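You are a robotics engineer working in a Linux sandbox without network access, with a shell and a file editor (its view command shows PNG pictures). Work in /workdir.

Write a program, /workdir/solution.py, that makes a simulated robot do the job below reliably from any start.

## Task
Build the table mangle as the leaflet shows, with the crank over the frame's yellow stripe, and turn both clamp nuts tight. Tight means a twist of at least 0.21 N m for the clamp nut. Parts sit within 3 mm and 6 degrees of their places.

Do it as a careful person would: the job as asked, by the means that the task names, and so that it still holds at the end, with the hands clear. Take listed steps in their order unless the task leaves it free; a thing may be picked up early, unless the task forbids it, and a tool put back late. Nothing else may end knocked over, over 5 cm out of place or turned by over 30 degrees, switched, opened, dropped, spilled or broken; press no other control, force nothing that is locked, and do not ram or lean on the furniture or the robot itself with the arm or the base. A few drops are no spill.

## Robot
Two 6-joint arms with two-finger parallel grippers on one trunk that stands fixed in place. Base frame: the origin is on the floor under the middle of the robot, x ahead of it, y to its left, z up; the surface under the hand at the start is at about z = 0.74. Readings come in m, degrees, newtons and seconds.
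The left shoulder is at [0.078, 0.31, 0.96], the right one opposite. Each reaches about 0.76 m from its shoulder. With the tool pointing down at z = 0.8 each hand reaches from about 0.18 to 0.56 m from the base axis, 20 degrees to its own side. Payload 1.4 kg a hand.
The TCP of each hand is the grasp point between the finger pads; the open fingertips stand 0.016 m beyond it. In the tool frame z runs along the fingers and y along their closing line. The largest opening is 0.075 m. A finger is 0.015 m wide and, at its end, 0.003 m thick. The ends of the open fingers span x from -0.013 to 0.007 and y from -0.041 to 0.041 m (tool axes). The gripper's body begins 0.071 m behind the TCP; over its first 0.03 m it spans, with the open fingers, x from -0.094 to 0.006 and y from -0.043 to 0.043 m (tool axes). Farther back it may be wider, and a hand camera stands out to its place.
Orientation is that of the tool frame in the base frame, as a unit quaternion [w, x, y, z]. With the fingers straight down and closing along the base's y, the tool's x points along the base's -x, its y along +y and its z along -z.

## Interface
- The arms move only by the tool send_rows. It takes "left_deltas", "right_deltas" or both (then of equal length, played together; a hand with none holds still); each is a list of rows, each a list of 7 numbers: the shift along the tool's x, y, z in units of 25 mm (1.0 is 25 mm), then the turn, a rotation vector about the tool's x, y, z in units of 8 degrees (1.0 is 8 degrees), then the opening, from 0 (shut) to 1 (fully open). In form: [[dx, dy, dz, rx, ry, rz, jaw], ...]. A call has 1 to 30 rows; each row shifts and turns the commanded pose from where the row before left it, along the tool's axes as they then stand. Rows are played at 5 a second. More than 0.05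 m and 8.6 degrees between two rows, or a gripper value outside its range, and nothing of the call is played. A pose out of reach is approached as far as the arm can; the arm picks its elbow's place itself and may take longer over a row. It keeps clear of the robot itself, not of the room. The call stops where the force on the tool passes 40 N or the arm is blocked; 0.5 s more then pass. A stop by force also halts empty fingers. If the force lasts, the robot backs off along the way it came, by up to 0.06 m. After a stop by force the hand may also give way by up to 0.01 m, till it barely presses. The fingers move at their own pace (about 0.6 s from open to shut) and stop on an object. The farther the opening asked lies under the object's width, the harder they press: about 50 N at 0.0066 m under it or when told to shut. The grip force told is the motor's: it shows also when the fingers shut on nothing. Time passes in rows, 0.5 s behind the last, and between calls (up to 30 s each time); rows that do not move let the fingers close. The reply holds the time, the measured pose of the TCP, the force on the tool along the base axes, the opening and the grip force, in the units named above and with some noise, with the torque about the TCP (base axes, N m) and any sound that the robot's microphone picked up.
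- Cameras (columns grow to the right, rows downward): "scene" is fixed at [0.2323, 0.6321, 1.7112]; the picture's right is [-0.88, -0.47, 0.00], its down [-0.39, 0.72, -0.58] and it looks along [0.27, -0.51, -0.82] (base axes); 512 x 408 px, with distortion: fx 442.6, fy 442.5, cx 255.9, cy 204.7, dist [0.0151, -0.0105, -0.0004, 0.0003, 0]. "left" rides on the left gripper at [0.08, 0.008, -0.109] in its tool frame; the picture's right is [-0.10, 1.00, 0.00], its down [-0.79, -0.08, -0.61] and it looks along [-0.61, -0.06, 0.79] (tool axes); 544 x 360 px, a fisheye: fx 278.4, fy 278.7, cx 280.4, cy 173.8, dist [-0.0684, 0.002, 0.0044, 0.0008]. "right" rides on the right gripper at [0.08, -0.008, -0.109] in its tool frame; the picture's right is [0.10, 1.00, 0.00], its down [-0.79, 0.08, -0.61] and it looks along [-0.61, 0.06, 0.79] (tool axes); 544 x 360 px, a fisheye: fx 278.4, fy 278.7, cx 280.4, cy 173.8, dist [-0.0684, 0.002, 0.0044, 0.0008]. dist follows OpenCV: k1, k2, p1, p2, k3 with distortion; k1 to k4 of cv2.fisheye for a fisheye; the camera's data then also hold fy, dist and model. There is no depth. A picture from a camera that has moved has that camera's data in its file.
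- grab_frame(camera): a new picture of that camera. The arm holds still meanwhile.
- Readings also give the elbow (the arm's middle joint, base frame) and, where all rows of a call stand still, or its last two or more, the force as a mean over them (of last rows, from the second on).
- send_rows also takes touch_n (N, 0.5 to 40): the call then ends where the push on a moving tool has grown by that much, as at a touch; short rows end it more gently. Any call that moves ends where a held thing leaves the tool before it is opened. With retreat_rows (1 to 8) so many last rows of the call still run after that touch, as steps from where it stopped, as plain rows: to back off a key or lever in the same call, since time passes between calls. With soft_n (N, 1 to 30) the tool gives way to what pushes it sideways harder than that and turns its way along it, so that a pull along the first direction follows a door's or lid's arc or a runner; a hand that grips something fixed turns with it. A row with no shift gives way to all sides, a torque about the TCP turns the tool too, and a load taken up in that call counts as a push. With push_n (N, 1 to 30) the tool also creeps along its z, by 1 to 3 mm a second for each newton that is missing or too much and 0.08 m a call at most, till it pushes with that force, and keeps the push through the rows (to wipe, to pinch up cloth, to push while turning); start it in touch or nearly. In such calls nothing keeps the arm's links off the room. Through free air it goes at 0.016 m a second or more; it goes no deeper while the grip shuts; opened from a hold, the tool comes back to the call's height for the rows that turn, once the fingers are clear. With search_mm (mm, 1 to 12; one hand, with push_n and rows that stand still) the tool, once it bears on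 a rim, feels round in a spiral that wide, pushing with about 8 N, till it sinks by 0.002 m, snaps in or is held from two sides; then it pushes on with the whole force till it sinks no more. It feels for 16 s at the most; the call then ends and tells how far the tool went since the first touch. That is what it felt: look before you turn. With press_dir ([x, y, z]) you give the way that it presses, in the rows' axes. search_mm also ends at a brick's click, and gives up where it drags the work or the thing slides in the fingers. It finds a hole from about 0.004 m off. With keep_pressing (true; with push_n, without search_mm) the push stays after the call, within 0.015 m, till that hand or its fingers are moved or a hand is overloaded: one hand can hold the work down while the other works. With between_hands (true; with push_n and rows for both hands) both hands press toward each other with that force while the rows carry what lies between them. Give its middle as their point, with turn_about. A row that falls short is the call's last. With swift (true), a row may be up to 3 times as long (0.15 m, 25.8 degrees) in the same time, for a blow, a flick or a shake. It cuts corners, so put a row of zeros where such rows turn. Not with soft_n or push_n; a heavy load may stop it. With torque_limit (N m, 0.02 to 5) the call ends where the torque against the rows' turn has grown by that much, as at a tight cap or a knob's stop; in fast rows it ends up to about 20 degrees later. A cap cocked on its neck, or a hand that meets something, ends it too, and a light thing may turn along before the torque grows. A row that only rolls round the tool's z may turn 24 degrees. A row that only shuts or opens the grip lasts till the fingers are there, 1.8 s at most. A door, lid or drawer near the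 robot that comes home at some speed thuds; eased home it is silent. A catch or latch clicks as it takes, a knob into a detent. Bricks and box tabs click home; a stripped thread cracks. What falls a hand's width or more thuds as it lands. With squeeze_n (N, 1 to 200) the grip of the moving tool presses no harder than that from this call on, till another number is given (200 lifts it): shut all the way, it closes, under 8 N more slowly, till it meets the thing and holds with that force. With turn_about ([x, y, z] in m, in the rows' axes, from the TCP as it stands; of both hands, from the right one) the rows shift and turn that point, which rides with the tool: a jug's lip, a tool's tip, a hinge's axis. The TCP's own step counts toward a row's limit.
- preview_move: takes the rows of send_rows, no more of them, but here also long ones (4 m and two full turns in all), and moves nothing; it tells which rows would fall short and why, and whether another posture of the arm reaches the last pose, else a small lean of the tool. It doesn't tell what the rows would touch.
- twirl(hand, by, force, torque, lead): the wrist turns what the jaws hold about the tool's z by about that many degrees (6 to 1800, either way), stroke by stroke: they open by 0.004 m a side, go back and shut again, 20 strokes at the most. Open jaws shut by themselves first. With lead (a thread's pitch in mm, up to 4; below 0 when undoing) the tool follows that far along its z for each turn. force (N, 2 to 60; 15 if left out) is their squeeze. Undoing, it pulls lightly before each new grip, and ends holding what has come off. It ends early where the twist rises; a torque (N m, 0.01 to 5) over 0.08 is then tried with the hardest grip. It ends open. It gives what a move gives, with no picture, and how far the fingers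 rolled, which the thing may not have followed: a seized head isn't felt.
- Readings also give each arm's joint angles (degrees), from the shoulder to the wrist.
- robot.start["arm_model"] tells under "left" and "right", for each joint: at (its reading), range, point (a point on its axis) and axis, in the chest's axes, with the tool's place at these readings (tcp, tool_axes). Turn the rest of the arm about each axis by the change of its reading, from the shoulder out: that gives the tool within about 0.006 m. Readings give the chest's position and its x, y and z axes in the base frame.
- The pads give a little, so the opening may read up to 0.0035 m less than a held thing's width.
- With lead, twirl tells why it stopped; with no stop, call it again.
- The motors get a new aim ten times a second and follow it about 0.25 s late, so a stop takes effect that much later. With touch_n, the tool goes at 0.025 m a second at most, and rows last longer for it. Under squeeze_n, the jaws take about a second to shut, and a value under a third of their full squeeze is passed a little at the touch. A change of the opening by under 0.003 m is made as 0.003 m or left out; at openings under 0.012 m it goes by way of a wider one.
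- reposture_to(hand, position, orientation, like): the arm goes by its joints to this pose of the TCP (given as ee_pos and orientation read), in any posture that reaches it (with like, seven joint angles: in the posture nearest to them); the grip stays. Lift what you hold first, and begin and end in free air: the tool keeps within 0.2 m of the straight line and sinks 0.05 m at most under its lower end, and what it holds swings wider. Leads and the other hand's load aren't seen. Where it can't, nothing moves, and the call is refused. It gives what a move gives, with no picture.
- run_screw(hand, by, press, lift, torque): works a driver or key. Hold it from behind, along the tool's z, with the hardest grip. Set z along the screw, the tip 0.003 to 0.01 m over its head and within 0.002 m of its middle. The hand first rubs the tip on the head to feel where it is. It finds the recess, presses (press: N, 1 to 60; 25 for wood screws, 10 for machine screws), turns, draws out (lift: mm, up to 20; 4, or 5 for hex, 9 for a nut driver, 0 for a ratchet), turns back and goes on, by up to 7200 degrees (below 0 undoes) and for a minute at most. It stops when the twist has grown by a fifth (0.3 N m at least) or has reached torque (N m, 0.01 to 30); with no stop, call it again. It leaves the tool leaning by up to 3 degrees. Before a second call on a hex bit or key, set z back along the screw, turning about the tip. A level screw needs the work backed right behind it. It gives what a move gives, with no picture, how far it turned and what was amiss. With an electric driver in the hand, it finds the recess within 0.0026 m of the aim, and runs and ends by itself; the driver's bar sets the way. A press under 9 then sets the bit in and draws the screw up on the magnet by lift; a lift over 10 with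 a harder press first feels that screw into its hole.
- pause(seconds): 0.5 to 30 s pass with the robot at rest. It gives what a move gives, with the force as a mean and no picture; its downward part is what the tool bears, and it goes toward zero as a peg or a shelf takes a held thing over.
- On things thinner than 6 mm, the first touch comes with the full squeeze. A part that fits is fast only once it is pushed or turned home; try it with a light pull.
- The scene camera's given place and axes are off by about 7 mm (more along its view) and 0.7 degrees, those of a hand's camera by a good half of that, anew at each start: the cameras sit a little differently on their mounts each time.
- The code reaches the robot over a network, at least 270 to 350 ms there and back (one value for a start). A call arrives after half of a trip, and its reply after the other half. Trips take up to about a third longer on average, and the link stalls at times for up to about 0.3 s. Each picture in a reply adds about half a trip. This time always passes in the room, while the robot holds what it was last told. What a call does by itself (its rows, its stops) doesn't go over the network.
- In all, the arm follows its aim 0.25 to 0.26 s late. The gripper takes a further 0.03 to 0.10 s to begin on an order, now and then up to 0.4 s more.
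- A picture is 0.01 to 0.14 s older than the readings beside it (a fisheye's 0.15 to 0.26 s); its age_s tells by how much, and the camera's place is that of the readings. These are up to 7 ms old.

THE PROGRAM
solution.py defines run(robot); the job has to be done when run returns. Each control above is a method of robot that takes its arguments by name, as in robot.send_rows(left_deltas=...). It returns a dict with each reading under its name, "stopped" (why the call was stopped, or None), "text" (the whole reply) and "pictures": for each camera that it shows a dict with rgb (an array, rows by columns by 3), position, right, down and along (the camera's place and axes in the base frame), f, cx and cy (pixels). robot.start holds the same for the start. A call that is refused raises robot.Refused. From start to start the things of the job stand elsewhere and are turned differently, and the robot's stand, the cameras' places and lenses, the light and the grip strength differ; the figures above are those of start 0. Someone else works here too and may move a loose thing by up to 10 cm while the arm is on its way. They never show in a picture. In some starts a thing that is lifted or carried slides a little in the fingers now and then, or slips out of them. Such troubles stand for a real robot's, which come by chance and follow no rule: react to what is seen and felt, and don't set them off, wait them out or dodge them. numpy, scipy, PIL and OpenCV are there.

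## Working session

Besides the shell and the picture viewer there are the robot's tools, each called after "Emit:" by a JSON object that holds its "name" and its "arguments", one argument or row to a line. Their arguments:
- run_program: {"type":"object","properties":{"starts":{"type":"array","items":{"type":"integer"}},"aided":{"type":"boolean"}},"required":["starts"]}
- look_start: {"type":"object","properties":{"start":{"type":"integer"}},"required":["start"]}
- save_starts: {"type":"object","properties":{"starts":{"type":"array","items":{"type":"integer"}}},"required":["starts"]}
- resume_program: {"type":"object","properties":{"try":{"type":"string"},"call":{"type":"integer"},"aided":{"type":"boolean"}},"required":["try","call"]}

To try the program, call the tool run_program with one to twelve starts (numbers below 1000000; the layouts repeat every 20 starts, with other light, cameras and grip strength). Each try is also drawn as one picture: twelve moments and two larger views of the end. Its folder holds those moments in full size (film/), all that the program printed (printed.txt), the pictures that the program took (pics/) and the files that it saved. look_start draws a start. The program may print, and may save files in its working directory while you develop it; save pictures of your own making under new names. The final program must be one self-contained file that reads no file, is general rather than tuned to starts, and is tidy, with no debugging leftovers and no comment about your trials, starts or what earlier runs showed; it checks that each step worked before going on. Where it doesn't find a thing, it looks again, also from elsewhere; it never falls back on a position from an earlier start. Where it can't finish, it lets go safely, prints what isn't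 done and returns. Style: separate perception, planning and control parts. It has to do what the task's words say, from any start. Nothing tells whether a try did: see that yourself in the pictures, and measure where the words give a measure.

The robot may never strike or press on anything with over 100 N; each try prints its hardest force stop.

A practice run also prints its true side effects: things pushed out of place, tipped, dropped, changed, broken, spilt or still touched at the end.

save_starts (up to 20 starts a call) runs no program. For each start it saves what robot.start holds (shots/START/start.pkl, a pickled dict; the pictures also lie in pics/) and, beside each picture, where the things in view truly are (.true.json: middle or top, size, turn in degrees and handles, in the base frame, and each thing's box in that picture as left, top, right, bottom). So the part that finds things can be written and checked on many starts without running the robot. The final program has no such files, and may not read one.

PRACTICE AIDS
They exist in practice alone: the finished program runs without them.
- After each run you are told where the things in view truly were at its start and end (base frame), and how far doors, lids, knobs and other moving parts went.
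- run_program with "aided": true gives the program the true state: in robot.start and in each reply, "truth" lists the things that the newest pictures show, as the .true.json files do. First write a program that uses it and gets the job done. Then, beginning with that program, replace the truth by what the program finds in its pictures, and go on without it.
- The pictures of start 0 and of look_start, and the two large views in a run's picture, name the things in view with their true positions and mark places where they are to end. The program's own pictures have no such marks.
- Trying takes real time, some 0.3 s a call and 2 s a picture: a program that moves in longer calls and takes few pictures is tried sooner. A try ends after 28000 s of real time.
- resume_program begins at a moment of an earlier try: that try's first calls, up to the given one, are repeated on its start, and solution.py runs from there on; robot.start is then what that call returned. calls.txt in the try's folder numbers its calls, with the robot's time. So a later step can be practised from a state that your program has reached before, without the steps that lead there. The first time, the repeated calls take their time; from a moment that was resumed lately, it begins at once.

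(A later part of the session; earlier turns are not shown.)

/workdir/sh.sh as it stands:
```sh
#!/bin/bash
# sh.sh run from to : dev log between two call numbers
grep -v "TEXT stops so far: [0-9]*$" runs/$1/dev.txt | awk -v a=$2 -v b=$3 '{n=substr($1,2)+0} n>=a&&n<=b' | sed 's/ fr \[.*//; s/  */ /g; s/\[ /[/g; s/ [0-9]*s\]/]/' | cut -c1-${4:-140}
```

```bash
cd /workdir; cat src/g2_sight.py; cat src/i_control.py
```

```text
# ======================================================================================
# Perception: keeping track of the things
# ======================================================================================

SUPPORTS = {RACK: (BOARD, BAR), ROLLER_REST: (CRANK_ROLLER, PRESSURE_ROLLER)}
BULKY = (FRAME, BAR, PAN, PRESSURE_ROLLER, CRANK_ROLLER)
SEARCH_ORDER = (*BULKY, SPRING, NUT, BOARD, BLOCK, *SUPPORTS)
SURE, PLAUSIBLE = 0.85, 0.45


class Sight:
    """Takes pictures and keeps the belief about the arms and the things up to date."""

    def __init__(self, robot, belief, rigs):
        self.robot, self.belief, self.rigs = robot, belief, rigs
        self.things = [Thing(belief, kind) for kind in SEARCH_ORDER for _ in kind.seats or [None]]
        self.frame, self.frame_misses = self.things[0], 0
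        self.ground = Ground(np.ones(Ground.CELLS, bool), np.zeros(Ground.CELLS, bool))

    def missing(self):
        """The things of the job whose place isn't known."""
        return [thing for thing in self.things if thing.lost and thing.kind not in SUPPORTS]

    def look(self, rig, fingers=False):
        picture = Picture(self.robot.grab_frame(camera=rig.side)["pictures"][rig.side])
        picture.rig, picture.reading = rig, picture.T @ inv(rig.mount)
        picture.hands = {each: (each.shape, each.joints.q) for each in self.rigs}
        return self.place(picture, fingers)

    def place(self, picture, fingers=False):
        """Works out where a hand's picture was taken from, by the frame where that is in view."""
        rig, hand = picture.rig, picture.hands[picture.rig][0]
        rig.follow(picture.reading)
        if fingers:
            fit = Fit(picture, hand, inv(rig.camera.T), rig.hand.doubt(rig.camera), [])
            if fit.score > 0.45:
                self.belief.learn(rig.camera, rig.hand, fit)
        picture.own = [(hand, inv(rig.camera.T))]
        if not self.frame.lost:
            score = self.spot(picture, self.frame, lying(FRAME, self.frame.T, 10, 4))
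            if score is not None:
                self.frame_misses = 0 if score > 0.3 else self.frame_misses + 1
        picture.T = rig.camera.pose()
        return picture

    def others(self, picture, thing):
        """What else the picture shows, with poses in its camera."""
        C = inv(picture.rig.camera.pose())
        hands = [(shape, C @ rig.tool_at(q)) for rig, (shape, q) in picture.hands.items() if rig is not picture.rig]
        return picture.own + hands + [(other.kind.shape, C @ other.pose())
                                      for other in self.things if other is not thing and not other.lost]

    def spot(self, picture, thing, wider=None):
        """Fits a thing where it is believed to be, and learns from that. If the view is good but the fit
        is not, the thing may have shifted by the covariance `wider`.

        Returns the score, or 0 if the thing isn't there, or None if the picture can't tell."""
        camera, others = picture.rig.camera, self.others(picture, thing)
        T, doubt = thing.seen_from(camera)[0], thing.doubt(camera)
        fit = Fit(picture, thing.kind.shape, T, doubt, others)
        least, plenty = (50, 200) if thing is self.frame else (12, 12)
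        good_view = np.sum(Outline(picture, thing.kind.shape, T, others).scale < 4) >= plenty
        if wider is not None and good_view and (fit.score < 0.55 or fit.surprise > 3.5):
            shifted = Fit(picture, thing.kind.shape, T, doubt + wider, others)
            needed = max(0.38, fit.score + 0.1 - 0.03 * max(fit.surprise - 1, 0))
            needed = 0.2 + (needed - 0.2) * max(1, min(fit.count / max(shifted.count, 1), 1.5))
            if shifted.count >= plenty and shifted.score > needed and shifted.surprise < 4:
                thing.loosen(wider)
                fit = shifted
        seen = fit.count >= least and fit.surprise < 5.5 and fit.score > (0.25 if fit.surprise < 3 else 0.35)
        if seen:
            self.belief.learn(camera, thing, fit)
            return fit.score
        return 0 if good_view and (fit.score < 0.18 or thing is self.frame) else None

    def try_out(self, thing, T, cov, views):
        """Puts a thing at T and fits it in the views that show it best. Returns how well that goes."""
        probes = apply(T, thing.kind.shape.probes)[None]
        thing.put(None, T, cov)
        ratings = []
        for view in sorted(views, key=lambda view: -view.look_up(probes, by_depth=True)[1].sum())[:4]:
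            picture = view.picture
            picture.rig.follow(picture.reading)
            score = self.spot(picture, thing) or 0
            ratings.append(score and score + 0.5 * view.agreement(
                thing.kind, thing.seen_from(picture.rig.camera)[0], self.others(picture, thing)))
            if ratings == [0, 0]:
                break
        return np.mean(ratings)

    def cover_known(self, views):
        for view in views:
            view.picture.rig.follow(view.picture.reading)
            view.cover([body for body in self.others(view.picture, None)
                        if all(body[0] is not kind.shape for kind in SUPPORTS)])

    def rate(self, thing, views, rating, T, cov):
        """A better rating of a likely pose, the pose as fitted, and the covariance to start from again."""
        with self.belief.on_trial():
            rating = 0.3 * rating + self.try_out(thing, T, cov, views)
            rating -= 0.25 * sum(gap(thing.T, other)[0] < 0.03 for other in thing.not_at)
            return rating, pose(thing.T[:3, :3], (*thing.T[:2, 3], T[2, 3])), cov

    def candidates(self, thing, views):
        """Ratings, poses and their covariances for a thing anywhere on the table, the best first."""
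        kind, ground, trials = thing.kind, self.ground, []
        allowed = Ground.distances(ground.table if kind in BULKY else ground.bare) > 0.02
        if kind in SUPPORTS:
            borne = [other.body for other in self.things if other.kind in SUPPORTS[kind] and not other.lost]
            allowed &= Ground.distances(~Ground.footprint(borne)) < 0.06
        for rank, (perch, slack) in enumerate(kind.perches):
            places = likely_places(views, kind, perch * MM, ground.table, allowed, 2 if kind is FRAME else 4)
            trials += [self.rate(thing, views, rating - rank / 3, T, somewhere_near(kind, slack))
                       for rating, place in places if rating > 0.6 * places[0][0] for T in ways_to_lie(kind, place)]
            if max((trial[0] for trial in trials), default=0) > SURE:
                break
        if thing.fell_from is not None:
            known = [other.body for other in self.things if not other.lost]
            trials += [self.rate(thing, views, 0.5, T, in_own_axes(kind, np.eye(3), spread(4, np.array([7, 3, 3]))))
                       for T in fallen_poses(views, kind, thing.fell_from, known, 8)]
        return sorted(trials, key=lambda trial: -trial[0])

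    def find(self, thing, views):
        """Searches the whole table for a thing. Returns the poses that call for a closer look."""
        self.cover_known(views)
        trials = self.candidates(thing, views)
        if not trials:
            return []
        rating, T, cov = trials[0]
        if rating > PLAUSIBLE:
            thing.lost = not self.try_out(thing, T, cov, views)
        rivals = [other for rated, other, _ in trials if rated > rating - 0.2 and gap(T, other)[0] > 0.06]
        return [] if rating < PLAUSIBLE / 2 or rating > SURE and not thing.lost else [T, *rivals[:1]]

    def take_stock(self, pictures):
        """Finds what is missing in the pictures of a survey, and maps the table.

        Returns the parts that are in doubt, each with the poses that it may have."""
        now = {rig: forward(rig.side, rig.joints.q) for rig in self.rigs}
        views, doubts = [View(picture) for picture in pictures], {}
        if self.frame.lost:
            self.find(self.frame, views)
            for picture in pictures + pictures:
                self.place(picture)
        if not self.frame.lost:
            for bulky in (True, False):
                self.chart(views)
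                for thing in self.things:
                    if thing.lost and (thing.kind in BULKY) == bulky:
                        doubts[thing] = self.find(thing, views)
            self.chart(views)
        for rig, T in now.items():
            rig.follow(T)
        return {thing: poses for thing, poses in doubts.items() if poses and thing.kind not in SUPPORTS}

    def chart(self, views):
        self.cover_known(views)
        known = [thing.body for thing in self.things if not thing.lost]
        self.ground = map_ground(views, known, self.frame.T[0, 3] + 0.08)
# ======================================================================================
# Control: soft joints with friction, driven through rows
# ======================================================================================

STIFFNESS = np.array([75, 75, 75, 9.5, 9.5, 9.5])
DEAD_BAND = np.array([0.35, 0.55, 0.55, 0.4, 0.4, 0.4])
DITHER = DEAD_BAND * [1, 1, -1, 1, -1, 1]
FULL_OPENING = 0.075


class Setback(Exception):
    """Something didn't go as planned; the step is tried again from what is known now."""


class Arm(Rig):
    """An arm with the joint angles that it was last ordered to, and what it holds."""

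    def __init__(self, belief, side, reading):
        super().__init__(belief, side, reading)
        self.order, self.jaw = self.joints.q.copy(), self.opening
        self.held = self.hold = None

    def order_for(self, q, force=(0, 0, 0), bearing=1.0):
        """The order under which the arm stands at q, bears its load and exerts the force."""
        H = forward(self.side, q)
        torque = joint_twists(self.side, q, H[:3, 3])[:3].T @ force
        if self.held:
            middle = (H @ self.held.T)[:3, 3]
            torque += joint_twists(self.side, q, middle)[2] * self.held.kind.weight * bearing
        return q + np.degrees(torque / STIFFNESS)

    def holds(self):
        return abs(self.opening - self.held.kind.width) < 6 * MM

    def aim(self, H):
        q = self.joints_for(H)
        if joint_room(q) < 0.5:
            raise Setback("a pose is out of reach")
        return q

    def line(self, H, step, start=None):
        """Joint angles along the straight line to a pose."""
        start = self.hand.pose() if start is None else start
        distance, angle = gap(start, H)
        shares = np.linspace(0, 1, int((distance + 4 * MM * angle) / step) + 2)[1:]
        return [self.aim(blend(start, H, share)) for share in shares]

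    def rows(self, orders):
        poses = [forward(self.side, q) for q in (self.order, *orders)]
        steps = [inv(a) @ b for a, b in zip(poses, poses[1:])]
        return [[*map(float, np.r_[T[:3, 3] / 0.025, np.degrees(rotvec(T[:3, :3])) / 8,
                                   np.clip(self.jaw / FULL_OPENING, 0, 1)])] for T in steps]

    def in_steps(self, orders):
        """The orders that keep off the trunk, with more between those too far apart for one row."""
        orders, fine = [q for q in orders if off_trunk(self, q, self.opening, 0.01) > 2 * MM] or orders, []
        for a, b in zip([self.order, *orders], orders):
            distance, angle = gap(forward(self.side, a), forward(self.side, b))
            fine += list(np.linspace(a, b, int(max(distance / 0.044, angle / 7.8)) + 2)[1:])
        return fine


def paced(side, path):
    """Joint angles, one for each row, that start and end a path gently."""
    fine = np.vstack([np.linspace(a, b, 12, endpoint=False) for a, b in zip(path, path[1:])] + [path[-1]])
    poses = [forward(side, q) for q in fine]
    rows = np.cumsum([0] + [max(*np.divide(gap(a, b), (0.03, 5.5)), 1e-6) for a, b in zip(poses, poses[1:])])
    time = np.linspace(0, 1, int(rows[-1]) + 3)[1:]
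    along = rows[-1] * (time - 0.35 * np.sin(2 * np.pi * time) / (2 * np.pi))
    return list(np.array([np.interp(along, rows, angles) for angles in fine.T]).T)


def dithered(orders, size=1.5):
    """A fine tremble keeps the joints from sticking."""
    return [q + DITHER * a * (-1) ** n for n, (q, a) in enumerate(zip(orders, np.ones(len(orders)) * size))]


def fading(q, rows=14, size=2.6):
    return dithered([q] * rows, np.linspace(size, 0.8, rows)) + [q]


class Drive:
    """Sends orders to the arms and keeps their readings."""

    def __init__(self, robot, arms):
        self.robot, self.arms, self.reply = robot, arms, robot.start

    def play(self, orders, **options):
        """Plays lists of orders of equal length, one for each moving arm. Returns why it stopped."""
        if len(orders) == 1:
            orders = {arm: arm.in_steps(qs) for arm, qs in orders.items()}
        for first in range(0, len(next(iter(orders.values()))), 30):
            batch = {arm: qs[first:first + 30] for arm, qs in orders.items()}
            rows = {arm.side + "_deltas": arm.rows(qs) for arm, qs in batch.items()}
            try:
                self.reply = self.robot.send_rows(**rows, **options)
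            except self.robot.Refused as refusal:
                raise Setback(f"a move was refused: {refusal}") from refusal
            for arm in self.arms:
                arm.read(self.reply)
            stopped = self.reply["stopped"] or ("out of reach" in self.reply["text"] and "out of reach")
            for arm, qs in batch.items():
                arm.order = arm.joints.q.copy() if stopped else qs[-1]
            if stopped:
                return stopped
        return None

    def bear(self, arm, orders):
        """Plays orders that nothing should stop."""
        stopped = self.play({arm: orders})
        if stopped:
            raise Setback(f"the {arm.side} arm was stopped: {stopped}")

    def move(self, arm, qs, settle=False):
        """Moves through free air. Where the arm comes to rest also shows what its order truly is."""
        orders = [arm.order_for(q) for q in qs]
        self.bear(arm, orders + (fading(orders[-1]) if settle else []))
        lead = arm.order - arm.order_for(arm.joints.q)
        arm.order = arm.order - (0.75 * lead if settle else lead - np.clip(lead, -1.5 * DEAD_BAND, 1.5 * DEAD_BAND))

    def follow(self, arm, path, settle=False):
        """Goes along a path, and steadies the arm before a narrow end of it."""
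        qs = dithered(path.out, 1.0) + paced(arm.side, path.across)
        if path.spare < 0.012:
            self.move(arm, qs, settle=True)
            qs = []
        self.move(arm, qs + dithered(path.into, 1.0), settle)

    def align(self, arm, H, points, tolerance):
        """Brings the tool to H, till these points of it lie within the tolerance of their places.

        Returns whether it had to move."""
        def miss():
            return np.linalg.norm((apply(arm.hand.pose(), points) - apply(H, points)) * [1, 1, 0.4], axis=1).max()

        for moves in range(2):
            if miss() < tolerance * (1 + 0.15 * moves):
                return moves > 0
            self.move(arm, arm.line(H, 0.008), settle=True)
        if miss() > 7 * MM:
            raise Setback(f"something holds the {arm.side} hand up")
        return True

    def twist(self, arm):
        """The torque with which the hand turns clockwise, seen from above."""
        return self.reply[arm.side + "_wrist_torque"][2]

    def set_jaws(self, openings, **options):
        for arm, opening in openings.items():
            arm.jaw = opening
        self.play({arm: [arm.order] * 3 for arm in openings}, **options)

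    def relax(self, *arms):
        """Takes the strain off arms that grip something which stands by itself."""
        self.play({arm: list(np.linspace(arm.order, arm.order_for(arm.joints.q, bearing=0), 6)[1:]) for arm in arms})
```

```bash
cd /workdir; cat src/d_shapes.py; ./sh.sh 039_start35 100 480 150 | cut -c1-150 | grep -n -i "setback\|stop\|take\|pull\|insert\|survey\|confirm" | head -90
```

```text
BOTH = (1, -1)
QUARTERS = tuple(itertools.product(BOTH, BOTH))


@functools.lru_cache(64)
def hand_shape(side, opening):
    """The gripper with its camera, in the tool's frame, at an opening in millimetres."""
    cuts = [(14.3, (5.7, -5.8), (0.3, 3.2)), (-7.4, (3.3, -22), (0.2, 8.5)),
            (-50, (6.2, -68), (4.6, 22.9)), (-70, (6.2, -94), (4.6, 25))]
    half, mirror, solids = opening / 2, SIDES[side], []
    for sign in BOTH:
        rings = [[(x, sign * (half + y), z) for x in xs for y in ys] for z, xs, ys in cuts]
        solids += [Solid(a + b, paint) for a, b, paint in zip(rings, rings[1:], ("finger", "finger", "bulk"))]
    camera = np.array(list(itertools.product((-11, 11), (-11, 11), (-20, 4)))) @ ry(-37.5).T
    solids += [box((-20, 6.2), (mirror * (half - 34.8), mirror * (half + 5)), (-72, -65.1), "finger"),
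               box((-90, 0), (-47, 47), (-98, -71), "bulk"),
               rod(2, (-200, -98), 33, "bulk", (-44, 0), sides=8)]
    strut = box((-20, 80), (3 * mirror, 13 * mirror), (-120, -110), "bulk")
    return Shape(solids), Shape([Solid(camera + (80, 8 * mirror, -109), "bulk"), strut])


UPPER_ARM_SHAPE = Shape([box((-20, 60), (-40, 40), (0, 300), "bulk")], spacing=8)
FOREARM_SHAPE = Shape([box((-20, 300), (-38, 38), (240, 360), "bulk")], spacing=8)
WRIST_SHAPE = Shape([rod(0, (235, 355), 31, "bulk", (0, 250), sides=8), box((265, 350), (-30, 30), (250, 300), "bulk")],
                    spacing=8)
TRUNK_SHAPE = Shape([box((-100, 166), (-500, 500), (600, 860), "bulk"),
                     *(box((0, 118), (side * 242, side * 358), (860, 1010), "bulk") for side in BOTH)], spacing=8)
UNSEEN = Shape([box((380, 800), (-700, 700), (740, 932), "bulk")], spacing=20)


def frame_shape():
    """The origin is on the table under the middle of the frame, and x points to the stripe."""
    solids = [box((-133.8, 133.8), (-74.2, 74.2), (4.6, 11.6), "green"),
              box((119.3, 133.6), (-68.7, 68.7), (11.6, 11.8), "yellow")]
    for end in BOTH:
        cheek = (end * 103.2, end * 116.7)
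        solids += [box(cheek, (-29.6, 29.6), (11.6, 68), "green"),
                   rod(2, (167.8, 192), 2.8, "steel", (end * 110, end * 22), sides=12),
                   box((-98.8, 98.8), (end * 27.4, end * 30.4), (11.6, 17.3), "green"),
                   box((end * 96.5, end * 98.8), (-27.4, 27.4), (11.6, 17.3), "green")]
        for side in BOTH:
            post = [(12.9, 68), (29.6, 68), (29.6, 167.8), (14.5, 167.8), (12.9, 161)]
            wing = [(29.6, 45.8), (77.2, 77.4), (77.2, 81.6), (29.6, 81.6)]
            solids += [plate(cheek, [(side * y, z) for y, z in outline], "green") for outline in (post, wing)]
            solids.append(rod(2, (81.6, 93.5), 2.3, "steel", (end * 110, side * 56.5), sides=12))
    return Shape(solids)


def roller_shape(paint, *extras):
    solids = [rod(0, (-93.6, 93.6), 20.1, paint, sides=24), *extras]
    for end in BOTH:
        solids += [rod(0, (end * 93.6, end * 102.2), (14.5, 12.6), "steel"),
                   rod(0, (end * 102.2, end * 119.8), 11.7, "brass")]
    return Shape(solids)


def block_shape():
    """The flanges lie on either side in y."""
    body = [(x * end, y, z) for end in BOTH for y in (-7.5, 7.5) for x, z in ((11.7, 0), (12.5, 1.8), (12.5, 17))]
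    solids = [Solid(body, "white"), rod(2, (17, 25.3, 27), (3.3, 3.3, 2), "white", sides=12)]
    flange = [(12.8, 3.6), (12.8, 17), (7.5, 17), (7.5, 7), (9.3, 3.6)]
    return Shape(solids + [plate((-17.2, 17.2), [(side * y, z) for y, z in flange], "white") for side in BOTH])


SHORT_STYLES = ((15, 0, 0), (30, 0, 0), (0, 0, 0), (45, 0, 0), (-15, 0, 0), (-30, 0, 0))
LONG_STYLES = ((0, 3, 0), (10, 0, 0), (8, 18, 0), (20, 0, 0), (15, 32, 0), (30, 0, 0), (45, 0, 0), (45, -20, 0))


class Kind:
    """A sort of thing and how it is handled. The fingers close along its y.

    spin: the axis about which its turn doesn't matter; reversible: it may go in end for end;
    seats: where it belongs in the frame (mm); entry: the height at which it would catch;
    ends: how far from its middle it has to fit; width, tip: its width between the fingers and the
    height of their tips; styles: the tool's tilts and shifts along x and z, the best first;
    level: the height of its origin over what it lies on; perches: how high that may be, give or take;
    paint, mark: its main paint, and the one that tells best whether and which way it is there.
    """

    def __init__(self, name, shape, spin=None, reversible=True, seats=(), seat_turn=0, entry=0, ends=0,
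                 width=0, tip=0, styles=SHORT_STYLES, squeeze=30, weight=0.0, level=0, perches=((0, 0.3),),
                 paint=None, mark=None):
        self.name, self.shape, self.spin, self.reversible = name, shape, spin, reversible
        self.seats = [pose(rz(seat_turn), np.array(seat) * MM) for seat in seats]
        self.entry, self.ends, self.width, self.tip = entry * MM, ends * MM, width * MM, tip * MM
        self.styles, self.squeeze, self.weight = styles, squeeze, weight
        self.level = level * MM
        self.paint = PAINT.get(paint, shape.paints[0])
        self.mark = PAINT.get(mark, self.paint)
        self.small = shape.radius < 0.04
        self.perches = ((0, 0.3), (8, 4)) if self.small else perches


FRAME = Kind("frame", frame_shape(), reversible=False, perches=((0, 0.03),), mark="yellow")
PAN = Kind("drip pan",
           Shape([Solid([(a * x, b * y, z) for a, b in QUARTERS for x, y, z in ((92, 24.3, 0), (94, 26.3, 19.6))], "tin"),
                  box((-94.2, 94.2), (-26.5, 26.5), (19.7, 20), "zinc")]),
           seats=[(0, 0, 12)], entry=17.5, ends=94, width=52, tip=9,
           styles=((0, -15, 0), (6, -8, 0), (-8, -11, 0), (15, 0, 0), (30, 0, 0), (45, 0, 0), (45, -30, 0),
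                   (34, 62, 0), (42, 69, 0)),
           squeeze=20, weight=1.0, paint="zinc")
CRANK_ROLLER = Kind("crank roller",
                    roller_shape("cream", rod(0, (119.8, 132.7), 4.3, "steel", sides=12),
                                 box((132.7, 139), (-7, 7), (-55, 5), "steel"),
                                 rod(0, (139, 182.5), 8.8, "handle", (0, -50.4), sides=12)),
                    spin=0, reversible=False, seats=[(0, 0, 80)], entry=180, ends=110, width=40, tip=-12,
                    styles=LONG_STYLES, squeeze=50, weight=3.0, level=20, perches=((4, 3),), mark="handle")
PRESSURE_ROLLER = Kind("pressure roller", roller_shape("grey"), spin=0, seats=[(0, 0, 120)], entry=180,
                       ends=110, width=40, tip=-12, styles=LONG_STYLES, squeeze=50, weight=3.0, level=20, perches=((4, 3),))
BLOCK = Kind("bearing block", block_shape(), seats=[(110, 0, 132), (-110, 0, 132)], seat_turn=90,
             entry=168, ends=15, width=26, tip=9)
SPRING = Kind("rubber spring", Shape([rod(2, (0, 17), 9, "red"), hole(4.5, 17)]), spin=2,
              seats=[(110, 0, 150), (-110, 0, 150)], entry=159, width=18, tip=6, squeeze=8)
BOARD = Kind("feed board",
             Shape([box((-122, 122), (-22, 22), (0.2, 8.8), "pine"), *(hole(3.8, 8.8, (end * 110, 0)) for end in BOTH)]),
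             seats=[(0, 56.5, 82), (0, -56.5, 82)], entry=93.5, ends=110, width=44, tip=2,
             styles=[(tilt, slide, depth) for depth in (-4, 0)
                     for tilt, slide in ((20, 0), (10, 0), (30, 0), (30, -20), (45, 0), (0, 0), (45, -30))],
             squeeze=45, weight=0.5, perches=((14, 0.7), (4, 5)), mark="hole")
BAR = Kind("top bar",
           Shape([box((-125, 125), (-30, 30), (0, 7), "green"), box((-60, 60), (-6.8, 6.8), (7, 27.5), "green"),
                  *(hole(3.1, 7, (end * 110, end * 22)) for end in BOTH)]),
           seats=[(0, 0, 168)], entry=192, ends=110, width=14, tip=11,
           styles=LONG_STYLES, squeeze=50, weight=2.0, perches=((10, 6),))
NUT = Kind("clamp nut",
           Shape([rod(2, (0, 0.8, 14.1, 14.9), (13.1, 13.9, 13.9, 13.1), "black", sides=24),
                  rod(2, (14.8, 15), 4.8, "brass"), hole(2.9, 15)]),
           spin=2, seats=[(110, 22, 181.5), (-110, -22, 181.5)], entry=192, width=28.5, tip=3.5)
NUT_HOME, NUT_PITCH = 175 * MM, 1 * MM
ROLLER_REST = Kind("roller rest",
                   Shape([box((-82, 82), (-63, 63), (0, 6), "brown"),
                          *(box((a * 60, a * 76), (b * y, b * (y + 6)), (6, 28), "brown")
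                            for a, b in QUARTERS for y in (8, 56))]))
RACK = Kind("ribbed board",
            Shape([box((-90, 90), (-115, 115), (0, 6), "brown"),
                   *(box((end * 66, end * 74), (-115, 115), (6, 14), "brown") for end in BOTH)]))
STEPS = (PAN, CRANK_ROLLER, PRESSURE_ROLLER, BLOCK, SPRING, BOARD, BAR, NUT)


3:[104] ===== pull
9:[123] ===== pull
10:[127] STOPPED stopped in row 8 (left hand): the force on the tool passed its limit at 40 N (the readings are from after the stop); the commanded pose 
11:[127] TEXT stops so far: 4, the hardest at 40 N | stopped in row 8 (left hand): the force on the tool passed its limit at 40 N (the readings are from 
12:[127] SETBACK the left arm was stopped: stopped in row 8 (left hand): the force on the tool passed its limit at 40 N (the readings are from after the 
14:[127] ===== pull
15:[128] TEXT stops so far: 4, the hardest at 40 N
16:[129] TEXT stops so far: 4, the hardest at 40 N
17:[131] TEXT stops so far: 4, the hardest at 40 N
18:[132] TEXT stops so far: 4, the hardest at 40 N
19:[133] TEXT stops so far: 4, the hardest at 40 N
20:[135] TEXT stops so far: 4, the hardest at 40 N
21:[136] TEXT stops so far: 4, the hardest at 40 N
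24:[137] STOPPED stopped in row 12 (left hand): the arm was blocked; the commanded pose is now the measured one
25:[137] TEXT stops so far: 5, the hardest at 40 N | stopped in row 12 (left hand): the arm was blocked; the commanded pose is now the measured one
26:[138] TEXT stops so far: 5, the hardest at 40 N
27:[139] TEXT stops so far: 5, the hardest at 40 N
29:[140] TEXT stops so far: 5, the hardest at 40 N
30:[141] TEXT stops so far: 5, the hardest at 40 N
32:[144] TEXT stops so far: 5, the hardest at 40 N
34:[145] TEXT stops so far: 5, the hardest at 40 N
37:[146] take drip pan left (6, -8, 0) cost 2.6
38:[147] TEXT stops so far: 5, the hardest at 40 N
39:[148] TEXT stops so far: 5, the hardest at 40 N
41:[150] TEXT stops so far: 5, the hardest at 40 N
42:[151] TEXT stops so far: 5, the hardest at 40 N
44:[152] TEXT stops so far: 5, the hardest at 40 N
47:[154] TEXT stops so far: 5, the hardest at 40 N
48:[155] TEXT stops so far: 5, the hardest at 40 N
49:[156] TEXT stops so far: 5, the hardest at 40 N
50:[157] TEXT stops so far: 5, the hardest at 40 N
52:[159] TEXT stops so far: 5, the hardest at 40 N
54:[160] TEXT stops so far: 5, the hardest at 40 N
56:[161] TEXT stops so far: 5, the hardest at 40 N
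58:[162] TEXT stops so far: 5, the hardest at 40 N
60:[163] TEXT stops so far: 5, the hardest at 40 N
62:[164] TEXT stops so far: 5, the hardest at 40 N
63:[165] TEXT stops so far: 5, the hardest at 40 N
65:[166] TEXT stops so far: 5, the hardest at 40 N
66:[167] TEXT stops so far: 5, the hardest at 40 N
68:[168] TEXT stops so far: 5, the hardest at 40 N
76:[169] take crank roller left (0, 3, 0) cost 2.5
77:[170] TEXT stops so far: 5, the hardest at 40 N
78:[171] TEXT stops so far: 5, the hardest at 40 N
81:[173] TEXT stops so far: 5, the hardest at 40 N
82:[174] TEXT stops so far: 5, the hardest at 40 N
84:[175] TEXT stops so far: 5, the hardest at 40 N
86:[176] TEXT stops so far: 5, the hardest at 40 N
90:[178] TEXT stops so far: 5, the hardest at 40 N
91:[179] TEXT stops so far: 5, the hardest at 40 N
93:[181] TEXT stops so far: 5, the hardest at 40 N
95:[182] TEXT stops so far: 5, the hardest at 40 N
96:[183] TEXT stops so far: 5, the hardest at 40 N
98:[184] TEXT stops so far: 5, the hardest at 40 N
100:[185] take crank roller left (0, 3, 0) cost 2.9
101:[186] TEXT stops so far: 5, the hardest at 40 N
102:[187] TEXT stops so far: 5, the hardest at 40 N
104:[189] TEXT stops so far: 5, the hardest at 40 N
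105:[190] TEXT stops so far: 5, the hardest at 40 N
107:[191] TEXT stops so far: 5, the hardest at 40 N
109:[192] TEXT stops so far: 5, the hardest at 40 N
111:[193] insert left left (0, 3, 0) cost 2.9
112:[194] TEXT stops so far: 5, the hardest at 40 N
113:[195] TEXT stops so far: 5, the hardest at 40 N
114:[196] TEXT stops so far: 5, the hardest at 40 N
115:[197] TEXT stops so far: 5, the hardest at 40 N
117:[199] TEXT stops so far: 5, the hardest at 40 N
120:[201] TEXT stops so far: 5, the hardest at 40 N
122:[202] TEXT stops so far: 5, the hardest at 40 N
123:[203] TEXT stops so far: 5, the hardest at 40 N
126:[204] TEXT stops so far: 5, the hardest at 40 N
128:[205] TEXT stops so far: 5, the hardest at 40 N
132:[208] TEXT stops so far: 5, the hardest at 40 N
133:[209] TEXT stops so far: 5, the hardest at 40 N
137:[212] TEXT stops so far: 5, the hardest at 40 N
142:[215] TEXT stops so far: 5, the hardest at 40 N
144:[216] TEXT stops so far: 5, the hardest at 40 N
145:[217] TEXT stops so far: 5, the hardest at 40 N
146:[218] TEXT stops so far: 5, the hardest at 40 N
149:[219] TEXT stops so far: 5, the hardest at 40 N
150:[220] TEXT stops so far: 5, the hardest at 40 N
154:[223] TEXT stops so far: 5, the hardest at 40 N
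155:[224] TEXT stops so far: 5, the hardest at 40 N
159:[227] TEXT stops so far: 5, the hardest at 40 N
161:[228] TEXT stops so far: 5, the hardest at 40 N
162:[229] TEXT stops so far: 5, the hardest at 40 N
163:[230] TEXT stops so far: 5, the hardest at 40 N
166:[231] TEXT stops so far: 5, the hardest at 40 N
167:[232] TEXT stops so far: 5, the hardest at 40 N
171:[235] TEXT stops so far: 5, the hardest at 40 N
```

```bash
cd /workdir; cat > sh.sh <<'E'
#!/bin/bash
# sh.sh run from to : dev log between two call numbers
grep -v "TEXT stops so far: [0-9]*\(, the hardest at [0-9]* N\)\?$" runs/$1/dev.txt | awk -v a=$2 -v b=$3 '{n=substr($1,2)+0} n>=a&&n<=b' | sed 's/ fr \[.*//; s/  */ /g; s/\[ /[/g; s/ [0-9]*s\]/]/' | cut -c1-${4:-140}
E
./sh.sh 039_start35 100 146 170; echo ...; ./sh.sh 039_start35 415 475 150
```

```text
[101] check_frame
[102] turn_to left frame
[104] ===== pull
[113] jaws left 13.9 F 54.3 right 13.9 F 55.2
[113] haul
[116] jaws left 42.0 F 0.1 right 42.0 F 0.0
[120] check_frame
[121] turn_to left frame
[123] ===== pull
[127] STOPPED stopped in row 8 (left hand): the force on the tool passed its limit at 40 N (the readings are from after the stop); the commanded pose is now the measured 
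[127] TEXT stops so far: 4, the hardest at 40 N | stopped in row 8 (left hand): the force on the tool passed its limit at 40 N (the readings are from after the stop); the
[127] SETBACK the left arm was stopped: stopped in row 8 (left hand): the force on the tool passed its limit at 40 N (the readings are from after the stop); the commanded
[127] ===== place_frame
[127] ===== pull
[136] jaws left 13.9 F 54.7 right 13.9 F 54.6
[136] haul
[137] STOPPED stopped in row 12 (left hand): the arm was blocked; the commanded pose is now the measured one
[137] TEXT stops so far: 5, the hardest at 40 N | stopped in row 12 (left hand): the arm was blocked; the commanded pose is now the measured one
[139] jaws left 42.0 F 0.1 right 42.0 F 0.0
[143] check_frame
[144] turn_to left frame
[146] ===== fit_part drip pan
[146] offset [528. -11.6] ends [384.4 -207.5 -12.8] [527.5 -24.9 -11.6]
[146] take drip pan left (6, -8, 0) cost 2.6
...
[415] turn_to left feed board
[417] spot r feed board True sc 0.60 n 170 su 0.6 err [1.7 -0.4 -0.2]
[418] spot l feed board True sc 0.75 n 154 su 1.2 err [1.5 -0.3 -0.4]
[420] align 2 calls, miss [-1.3 0.3 -1.8] [-1.2 0.3 -1.8]
[421] spot r feed board True sc 0.52 n 162 su 3.6 mo [-0.1 0. 0.1 0. 1.1 -0. ] / sc 0.20 n 91 su 2.5 err [1. -0.6 0.2]
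[422] spot l feed board True sc 0.76 n 118 su 0.9 err [1.1 -0.8 0.1]
[423] rest [0.3 -2.1 -4.4] [0.4 -2.1 -7.8]
[424] rest [-0.1 1.1 5. ] [-0.9 0.9 4.9]
[425] home [0. 1. 4.4] [-0.2 0.9 7.5]
[426] spot r feed board True sc 0.55 n 168 su 2.1 / sc 0.46 n 166 su 0.3 err [1.4 0.1 -0.2]
[427] spot l feed board True sc 0.78 n 103 su 0.9 err [1.4 -0.2 -0.2]
[427] offset [0.8 7.4] ends [-0.1 -0.8 6.8] [-0.1 -0.1 7.4]
[428] turn_to left feed board
[430] spot r feed board True sc 0.57 n 167 su 0.4 err [1.3 0.1 1.1]
[431] spot l feed board True sc 0.70 n 131 su 1.9 err [0.8 0.2 0.9]
[433] align 2 calls, miss [1.2 0.9 0. ] [1.1 0.9 0.9]
[434] spot r feed board True sc 0.49 n 158 su 1.6 / sc 0.56 n 158 su 0.1 mo [-0. 0.1 0. 0.1 0.5 -0. ] err [1.5 -0.1 0.1]
[435] spot l feed board True sc 0.60 n 78 su 0.3 err [1.5 -0.2 0.1]
[436] rest [-0.6 -1.9 -3.7] [-0.3 -1.9 -6.6]
[437] rest [-0.3 1.1 4.8] [-0.6 1.1 5.3]
[438] home [-0.2 1.2 4. ] [-0.7 1.1 6.6]
[439] spot r feed board True sc 0.37 n 180 su 7.0 mo [-0. 0.1 -0.1 0.1 -2.2 0.2] / sc 0.56 n 196 su 0.4 mo [0.3 0.1 -0.2 -0.2 -2.5 0.1] err [1.2 0.3 -
[440] spot l feed board True sc 0.66 n 70 su 1.5 err [1.7 0.1 -0.7]
[440] offset [0.8 10. ] ends [0.1 -0.8 10. ] [0. -0.3 3.2]
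[441] turn_to left feed board
[443] spot r feed board True sc 0.53 n 197 su 0.6 / sc 0.59 n 198 su 0.1 mo [-0.3 -0.3 -0.2 -0.1 0. -0. ] err [2.3 -0.2 0.4]
[444] spot l feed board True sc 0.64 n 156 su 1.8 err [1.9 -0. 0.1]
[446] align 2 calls, miss [-0.1 -1.9 -4.7] [0. -1.9 -4.4]
[447] spot r feed board True sc 0.56 n 195 su 0.5 err [1.9 0. -0.2]
[448] spot l feed board True sc 0.75 n 58 su 1.0 err [1.6 0.3 -0.3]
[449] rest [0.3 -1.6 -2.8] [0.3 -1.6 -5.7]
[450] rest [-0.6 1.4 6.1] [-1.5 1.2 7.4]
[451] home [-0.8 1.2 5.1] [-1. 1.1 8.4]
[452] spot r feed board True sc 0.58 n 238 su 5.5 mo [0.1 -0. -0. -0.1 -1.7 0.1] / sc 0.63 n 239 su 0.3 mo [0.3 -0. -0.1 -0.3 -1.8 0.2] err [0.9 0.4 -
[453] spot l feed board True sc 0.66 n 65 su 3.3 mo [1.5 1. 1.1 0. 0. 0. ] err [1.8 -0.7 -0.7]
[453] offset [0.9 10.3] ends [-0.5 -0.8 10.3] [-0.5 -0.1 6.7]
[454] SETBACK a feed board doesn't go in
[454] put_aside right
[455] set_down right right (45, 0, 0) cost 0.6
[458] spot r feed board False sc 0.05 n 238 su 0.8 / sc 0.19 n 171 su 2.2 mo [0.5 0.4 -2.3 -9.5 -8.5 7.7] err [1.7 -1.3 0.7]
[459] let_go right
[461] jaws right 49.0 F 0.1
[463] spot r feed board True sc 0.37 n 169 su 3.7 mo [-3.5 3. 5.2 0.1 0.6 -0.5] / sc 0.39 n 171 su 3.8 mo [-17.9 0.8 1.5 -0. 1.3 -0.6] err [1.9 -3.3 3
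[463] ===== fit_part feed board
[463] offset [520.5 -79. ] ends [-482.9 194.2 -79.9] [-468.6 116.1 -79. ]
[463] take feed board right (45, -30, 0) cost 8.9
[465] spot r feed board True sc 0.32 n 171 su 2.8 / sc 0.38 n 167 su 1.3 mo [-4.8 1. 0.7 0. 0.3 -0.6] err [2. -4.1 4.2]
[467] jaws right 0.0 F 21.5
[467] SETBACK the fingers didn't close on a feed board
[469] jaws right 16.1 F 0.1
[469] survey
[472] spot l frame True sc 0.47 n 385 su 2.9 / sc 0.48 n 382 su 1.8 err [0.9 1.2 0.1]
[474] spot l frame True sc 0.67 n 556 su 3.4 mo [1.3 3.2 1. 0.3 -0.3 -0.1] err [0.4 1.3 0.2]
```

```bash
cd /workdir; cat src/z_dev.py; cat rp.py
```

```text
# ====== DEV HOOKS ======
import pickle, time, traceback, os, sys
np.set_printoptions(precision=1, suppress=True, linewidth=200)
KINDS = {k.name: k for k in (*STEPS, FRAME, ROLLER_REST, RACK)}; KINDS['mangle frame'] = FRAME; KINDS['mangle top bar'] = BAR
G = globals()

def from_truth(t):
    k = KINDS.get(t['name']); c = np.array(t['centre'], float); R = rz(t['yaw'])
    if k is None: return None, None
    if k in (RACK, ROLLER_REST): return k, pose(R @ rz(90), [*c[:2], .74])
    if k is CRANK_ROLLER: R = R @ rx(-t['tilt']); return k, pose(R, c - R @ [.0325, 0, -.0196])
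    if k is PRESSURE_ROLLER: return k, pose(R, c)
    if k is BLOCK: R = R @ rz(90)
    return k, pose(R, c - [0, 0, (k.shape.high[2]) / 2])

class Tap:
    def __init__(s, robot):
        s.robot, s.start, s.Refused, s.n = robot, robot.start, robot.Refused, 0
        s.out = open('log.pkl', 'wb') if CFG.get('log', 1) else None
        s.truth = robot.start.get('truth'); s.time = robot.start.get('time', 0); s.dump(('start', {}, robot.start))
    def dump(s, x):
        if s.out: pickle.dump(x, s.out); s.out.flush()
    def __getattr__(s, name):
        def call(**kw):
            rep = getattr(s.robot, name)(**kw); s.n += 1
            s.dump((name, kw, rep if name == 'grab_frame' else {k: v for k, v in rep.items() if k != 'pictures'}))
            s.time = rep.get('time', s.time)
            if rep.get('truth'): s.truth = rep['truth']
            if rep.get('stopped'): say('STOPPED' if 'torque_limit' not in kw else 'stopped', rep['stopped'])
            if name != 'grab_frame':
                extra = [l for l in rep['text'].split('\n') if not l.startswith(('left_', 'right_', 'time', 'chest', 'truth')) and 'joints allow' not in l and l.strip()]
                if extra: say('TEXT', ' | '.join(extra)[:300])
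            return rep
        return call

TAP = None
DEVLOG = open('dev.txt', 'w')
def say(*a):
    print(f'[{TAP.n} {TAP.time:.0f}s]', *a, flush=True, file=DEVLOG)
    if a[0] in ('SETBACK', 'STOPPED', 'end, cpu', 'NOTE'): print(f'[{TAP.n} {TAP.time:.0f}s]', *[str(x)[:90] for x in a], flush=True)

Thing.fell_from = None; Thing.not_at = []
class Saver(pickle.Pickler):
    def persistent_id(s, o):
        if isinstance(o, Tap): return 'TAP'
        if isinstance(o, Kind): return 'K' + o.name
        if isinstance(o, type) and G.get(o.__name__) is o and o.__module__ == Job.__module__: return 'C' + o.__name__
class Loader(pickle.Unpickler):
    def persistent_load(s, k): return TAP if k == 'TAP' else KINDS[k[1:]] if k[0] == 'K' else G[k[1:]]

def checkpoint(job, why):
    job.drive.reply = {k: v for k, v in job.drive.reply.items() if k != 'pictures'}
    if CFG.get('log', 1):
        with open(f'ck{TAP.n}.pkl', 'wb') as f: Saver(f).dump(job)
    say('=====', why)

def hook(cls, name):
    def deco(fn):
        orig = getattr(cls, name)
        setattr(cls, name, lambda *a, **k: fn(orig, *a, **k))
    return deco

def nm(x): return x.kind.name if isinstance(x, Thing) else x.side if isinstance(x, Rig) else x.name if isinstance(x, Kind) else f'{x.rig.side} {holds(x.site.kind).__len__() and x.site.kind.styles[x.hold // (1 if x.site.kind.reversible else 2)]} cost {x.cost:.1f}' if isinstance(x, Transfer) else ''
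def mm(x): return np.asarray(x) * ([1e3] * 3 + [57.3] * 3)[:len(x)]

def overlay(pic, shape, T, others, path):
    p = pic.project(apply(T, shape.corners)); lo = np.clip(p.min(0) - 25, 0, pic.size - 40).astype(int); hi = np.clip(p.max(0) + 25, lo + 40, pic.size).astype(int)
    s = float(np.clip(640 / (hi - lo).max(), 1, 5))
    im = (255 * (pic.rgb[lo[1]:hi[1], lo[0]:hi[0]] / 255) ** .8).astype('u1'); im = cv2.resize(im, None, fx=s, fy=s, interpolation=cv2.INTER_CUBIC)
    o = Outline(pic, shape, T, others, every=3)
    for q, c in zip(o.pixels - lo, o.crease): cv2.circle(im, tuple(np.round(((q + .5) * s - .5) * 16).astype(int).tolist()), 13, (0, 255, 255) if c else (255, 0, 255), -1, cv2.LINE_AA, 4)
    cv2.imwrite(path, im[..., ::-1], [cv2.IMWRITE_JPEG_QUALITY, 92])

LASTFIT = []
@hook(Fit, '__init__')
def _(orig, self, *a, **k):
    orig(self, *a, **k); LASTFIT.append(self)

QUIET = [False]
@hook(Sight, 'spot')
def _(orig, self, picture, thing, *a, **k):
    LASTFIT.clear(); ok = orig(self, picture, thing, *a, **k)
    if QUIET[0] or (thing is self.frame and (LASTFIT[0].count < 50 or ok and len(LASTFIT) == 1 and LASTFIT[0].surprise < 3 and not CFG.get('verbose'))): return ok
    txt = ' / '.join(f'sc {f.score:.2f} n {f.count:.0f} su {f.surprise:.1f}' + (f' mo {mm(f.motion)}' if f.surprise > 3 or f is not LASTFIT[0] and f.score > LASTFIT[0].score + .05 else '') for f in LASTFIT)
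    err = ''
    if TAP.truth and thing.kind is not CRANK_ROLLER:
        c = apply(thing.pose(), thing.kind.shape.middle); d = [c - t['centre'] for t in TAP.truth if KINDS.get(t['name']) is thing.kind]
        e = [apply(self.frame.pose(), [0, 0, .096]) - t['centre'] for t in TAP.truth if KINDS.get(t['name']) is FRAME]
        if thing is self.frame: d = e
        if d: err = f'err {mm(min(d, key=np.linalg.norm))}' + (f' fr {mm(e[0])}' if e else '')
    say('  spot', picture.rig.side[0], thing.kind.name, bool(ok), txt, err)
    if CFG.get('log', 1): overlay(picture, thing.kind.shape, thing.seen_from(picture.rig.camera)[0], self.others(picture, thing), f'o{TAP.n:03d}_{thing.kind.name.split()[-1]}.jpg')
    return ok

def traced(name, ck=False):
    @hook(Job, name)
    def _(orig, self, *a, **k):
        what = ' '.join([name, *filter(None, map(nm, a))])
        checkpoint(self, what) if ck else say(what)
        return orig(self, *a, **k)
for name in ('place_frame', 'fit_part', 'pull', 'carry', 'tighten'):
    if hasattr(Job, name): traced(name, True)
for name in ('survey', 'close_ups', 'check_frame', 'put_aside', 'take', 'set_down', 'insert', 'lay_in', 'look_around', 'let_go', 'haul', 'turn_to'): traced(name)

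@hook(Job, 'offset_from_seat')
def _(orig, self, part):
    r = orig(self, part); T = inv(self.frame.pose()) @ part.pose()
    say('  offset', mm(r), 'ends', *mm(apply(T, ends_of(part.kind)) - apply(seated(part.kind, T, part.seat), ends_of(part.kind)))[:2] if 0 else (apply(T, ends_of(part.kind)) - apply(seated(part.kind, T, part.seat), ends_of(part.kind))) * 1e3)
    return r

RUBS=[]
@hook(Job, 'rub')
def _(orig, self, arm, top, radii, settle=False):
    orig(self, arm, top, radii, settle); p = apply(arm.held.T, ends_of(arm.held.kind))
    m = (apply(arm.hand.pose(), p) - apply(top, p)) * 1e3
    say('  home' if settle else '  rub', *(m[:1] if arm.held.kind.small else m))

@hook(Job, 'rest_on')
def _(orig, self, arm, top):
    orig(self, arm, top); p = apply(arm.held.T, ends_of(arm.held.kind)); m = (apply(arm.hand.pose(), p) - apply(top, p)) * 1e3
    say('  rest', *(m[:1] if arm.held.kind.small else m))

def true_in_frame(kind):
    f = [t for t in TAP.truth or [] if KINDS.get(t['name']) is FRAME]
    return f and [(mm(apply(inv(from_truth(f[0])[1]), t['centre'])), round(wrap(t['yaw'] - f[0]['yaw'], 180)), t['tilt']) for t in TAP.truth if KINDS.get(t['name']) is kind and np.linalg.norm(np.subtract(t['centre'], f[0]['centre'])) < .17]

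@hook(Job, 'lean_on')
def _(orig, self, arm, H, force):
    r = orig(self, arm, H, force); say('  lean', mm(apply(inv(self.frame.pose()), apply(arm.held.pose(), [0, 0, .01]))), true_in_frame(PAN)); return r

@hook(Job, 'fit_part')
def _(orig, self, part):
    orig(self, part); say('DONE', part.kind.name, *(true_in_frame(part.kind) or []))

@hook(Job, 'slide_down')
def _(orig, self, arm, H):
    r = orig(self, arm, H); p = apply(arm.held.T, ends_of(arm.held.kind))
    if not r: say('  slide_down', r, *(apply(arm.hand.pose(), p) - apply(H, p)) * 1e3)
    return r

@hook(Drive, 'twist')
def _(orig, self, arm):
    r = orig(self, arm); say('  twist', r, 'yaw %.1f' % heading(arm.hand.pose() @ pose(DOWN)), 'gap %.1f' % (arm.opening * 1e3)); return r

@hook(Job, 'see_nut')
def _(orig, self, arm, nut):
    orig(self, arm, nut); say('  nut', nut.T[:3, 3] * 1e3, [(t['centre'][2], t['yaw']) for t in TAP.truth or [] if t['name'] == 'clamp nut'])

@hook(Drive, 'set_jaws')
def _(orig, self, openings, **k):
    orig(self, openings, **k)
    if abs(next(iter(openings.values())) - NUT.width - PLAY_TO_TAKE) > 1e-6: say('  jaws', *[f'{a.side} {a.opening * 1e3:.1f} F {self.reply[a.side + "_grip_force"]}' for a in openings])

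@hook(Drive, 'align')
def _(orig, self, arm, H, points, *a, **k):
    n = TAP.n; r = orig(self, arm, H, points, *a, **k)
    if TAP.n > n: say('  align', TAP.n - n, 'calls, miss', *(apply(arm.hand.pose(), points) - apply(H, points)) * 1e3)
    return r

@hook(Setback, '__init__')
def _(orig, self, *a): orig(self, *a); say('SETBACK', *a)

def truth_list():
    seen = {}
    for t in TRUTHS: seen[t['name'], tuple(np.round(t['centre'], 2))] = t
    L = []
    for t in seen.values():
        k, T = from_truth(t)
        if k and not any(k is k2 and gap(T, T2)[0] < .015 for k2, T2, _ in L): L.append((k, T, t))
    return L

def stock_error(th, L):
    c = [(T, t) for k, T, t in L if k is th.kind]
    if th.lost or not c: return 'LOST' if th.lost else '?'
    T, t = min(c, key=lambda c: gap(c[0], th.pose())[0]); P = th.pose()
    d = apply(P, th.kind.shape.middle) - t['centre'] if th.kind is not CRANK_ROLLER else P[:3, 3] - T[:3, 3]
    a = 0 if th.kind.spin == 2 else wrap(heading(P) - heading(T), 180 if th.kind.reversible else 360)
    return f'{np.linalg.norm(d[:2]) * 1e3:.0f},{d[2] * 1e3:.0f}' + (f',{a:.0f}°' if abs(a) > 2.5 else '') + (f' roll {gap(T, P)[1]:.0f}' if th.kind is CRANK_ROLLER and gap(T, P)[1] > 8 else '') + (' BAD' if np.linalg.norm(d) > .007 or abs(a) > 8 else '')

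TRIALS = []
@hook(Sight, 'candidates')
def _(orig, self, thing, *a):
    r = orig(self, thing, *a); TRIALS[:] = [t[:2] for t in r]; return r

@hook(Sight, 'find')
def _(orig, self, thing, views):
    TRIALS.clear(); ret = orig(self, thing, views)
    rivals = [r for r, T in TRIALS if thing.lost or gap(T, thing.T)[0] > .01 or not thing.kind.reversible and gap(T, thing.T)[1] > 60]
    thing.note = f'{0 if thing.lost else TRIALS[0][0]:.2f}/' + ','.join(f'{r:.2f}' for r in sorted(rivals)[::-1][:len(thing.kind.seats) or 1])
    if CFG.get('list') == thing.kind.name: print([(round(r, 2), *np.round(T[:3, 3] * 1e3).tolist(), round(heading(T))) for r, T in TRIALS])
    thing.note += '?' * len(ret); return ret

@hook(Sight, 'take_stock')
def _(orig, self, pictures):
    QUIET[0] = True; lost = [t for t in self.things if t.lost]; ret = orig(self, pictures); QUIET[0] = False
    L = truth_list()
    self.report = [f'{t.kind.name.split()[0][:5]} {getattr(t, "note", "")} {stock_error(t, L)}' for t in lost]
    say('stock', ' | '.join(self.report))
    if any('BAD' in r or 'LOST' in r for r in self.report): say('NOTE', *[r for r in self.report if 'BAD' in r or 'LOST' in r])
    return ret

@hook(Job, 'overview')
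def _(orig, self):
    TRUTHS.clear(); return orig(self)

Sight.parts_of = lambda s, k: [t for t in s.things if t.kind is k]
TRUTHS = []
@hook(Sight, 'look')
def _(orig, self, *a, **k):
    p = orig(self, *a, **k)
    if k.get('fingers'): TRUTHS.extend(TAP.truth or [])
    return p

FINAL_RUN = run
def run(robot):
    global TAP
    TAP = Tap(robot); TRUTHS.extend(TAP.truth or [])
    try:
        if CFG.get('ck'):
            job = Loader(open(CFG['ck'], 'rb')).load(); TAP.n = int(CFG['ck'].split('ck')[-1][:-4]); job.drive.reply = robot.start
        else:
            job = Job(TAP)
        exec(CFG['do'], G, dict(job=job, robot=TAP))
        job.stand_clear()
        say('NOTE', 'fitted', sum(t.parent is job.frame for t in job.sight.things), 'tight', sum(t.tight for t in job.sight.things))
    except Exception:
        print("\n".join(f"{f.name}:{f.lineno} {f.line[:90]}" for f in traceback.extract_tb(sys.exc_info()[2])[2:] if f.name not in ("_", "<lambda>"))[-700:], repr(sys.exc_info()[1])[:300])
    say('end, cpu', round(time.process_time()))

def quiet(job):
    try: return job.next_step()
    except Setback: return True
from lg import *
import os
CFG=dict(log=0); _cwd=os.getcwd(); os.chdir('/tmp'); exec(open('/workdir/src/z_dev.py').read()); os.chdir(_cwd)
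class End(Exception): pass
class Fake:
    Refused=End
    def __init__(s,L,i): s.L,s.i,s.start=L,i,L[i][2]
    def __getattr__(s,name):
        def call(**kw):
            s.i+=1
            if s.i>=len(s.L) or s.L[s.i][0]!=name or s.i>s.stop: raise End
            return s.L[s.i][2]
        return call
def ckpt(run,n):
    return Loader(open(sorted(glob.glob(f'/workdir/runs/{run}*'))[0]+f'/ck{n}.pkl','rb')).load()
def replay(run,n,do,stop=10**9,first=0,L=None):
    """first: call number at which the run's log begins"""
    global TAP
    L=L or load(run); fake=Fake(L,n-first); fake.stop=stop-first
    TAP=Tap(fake); TAP.n=n; job=ckpt(run,n)
    try: do(job)
    except End: pass
    return job
```

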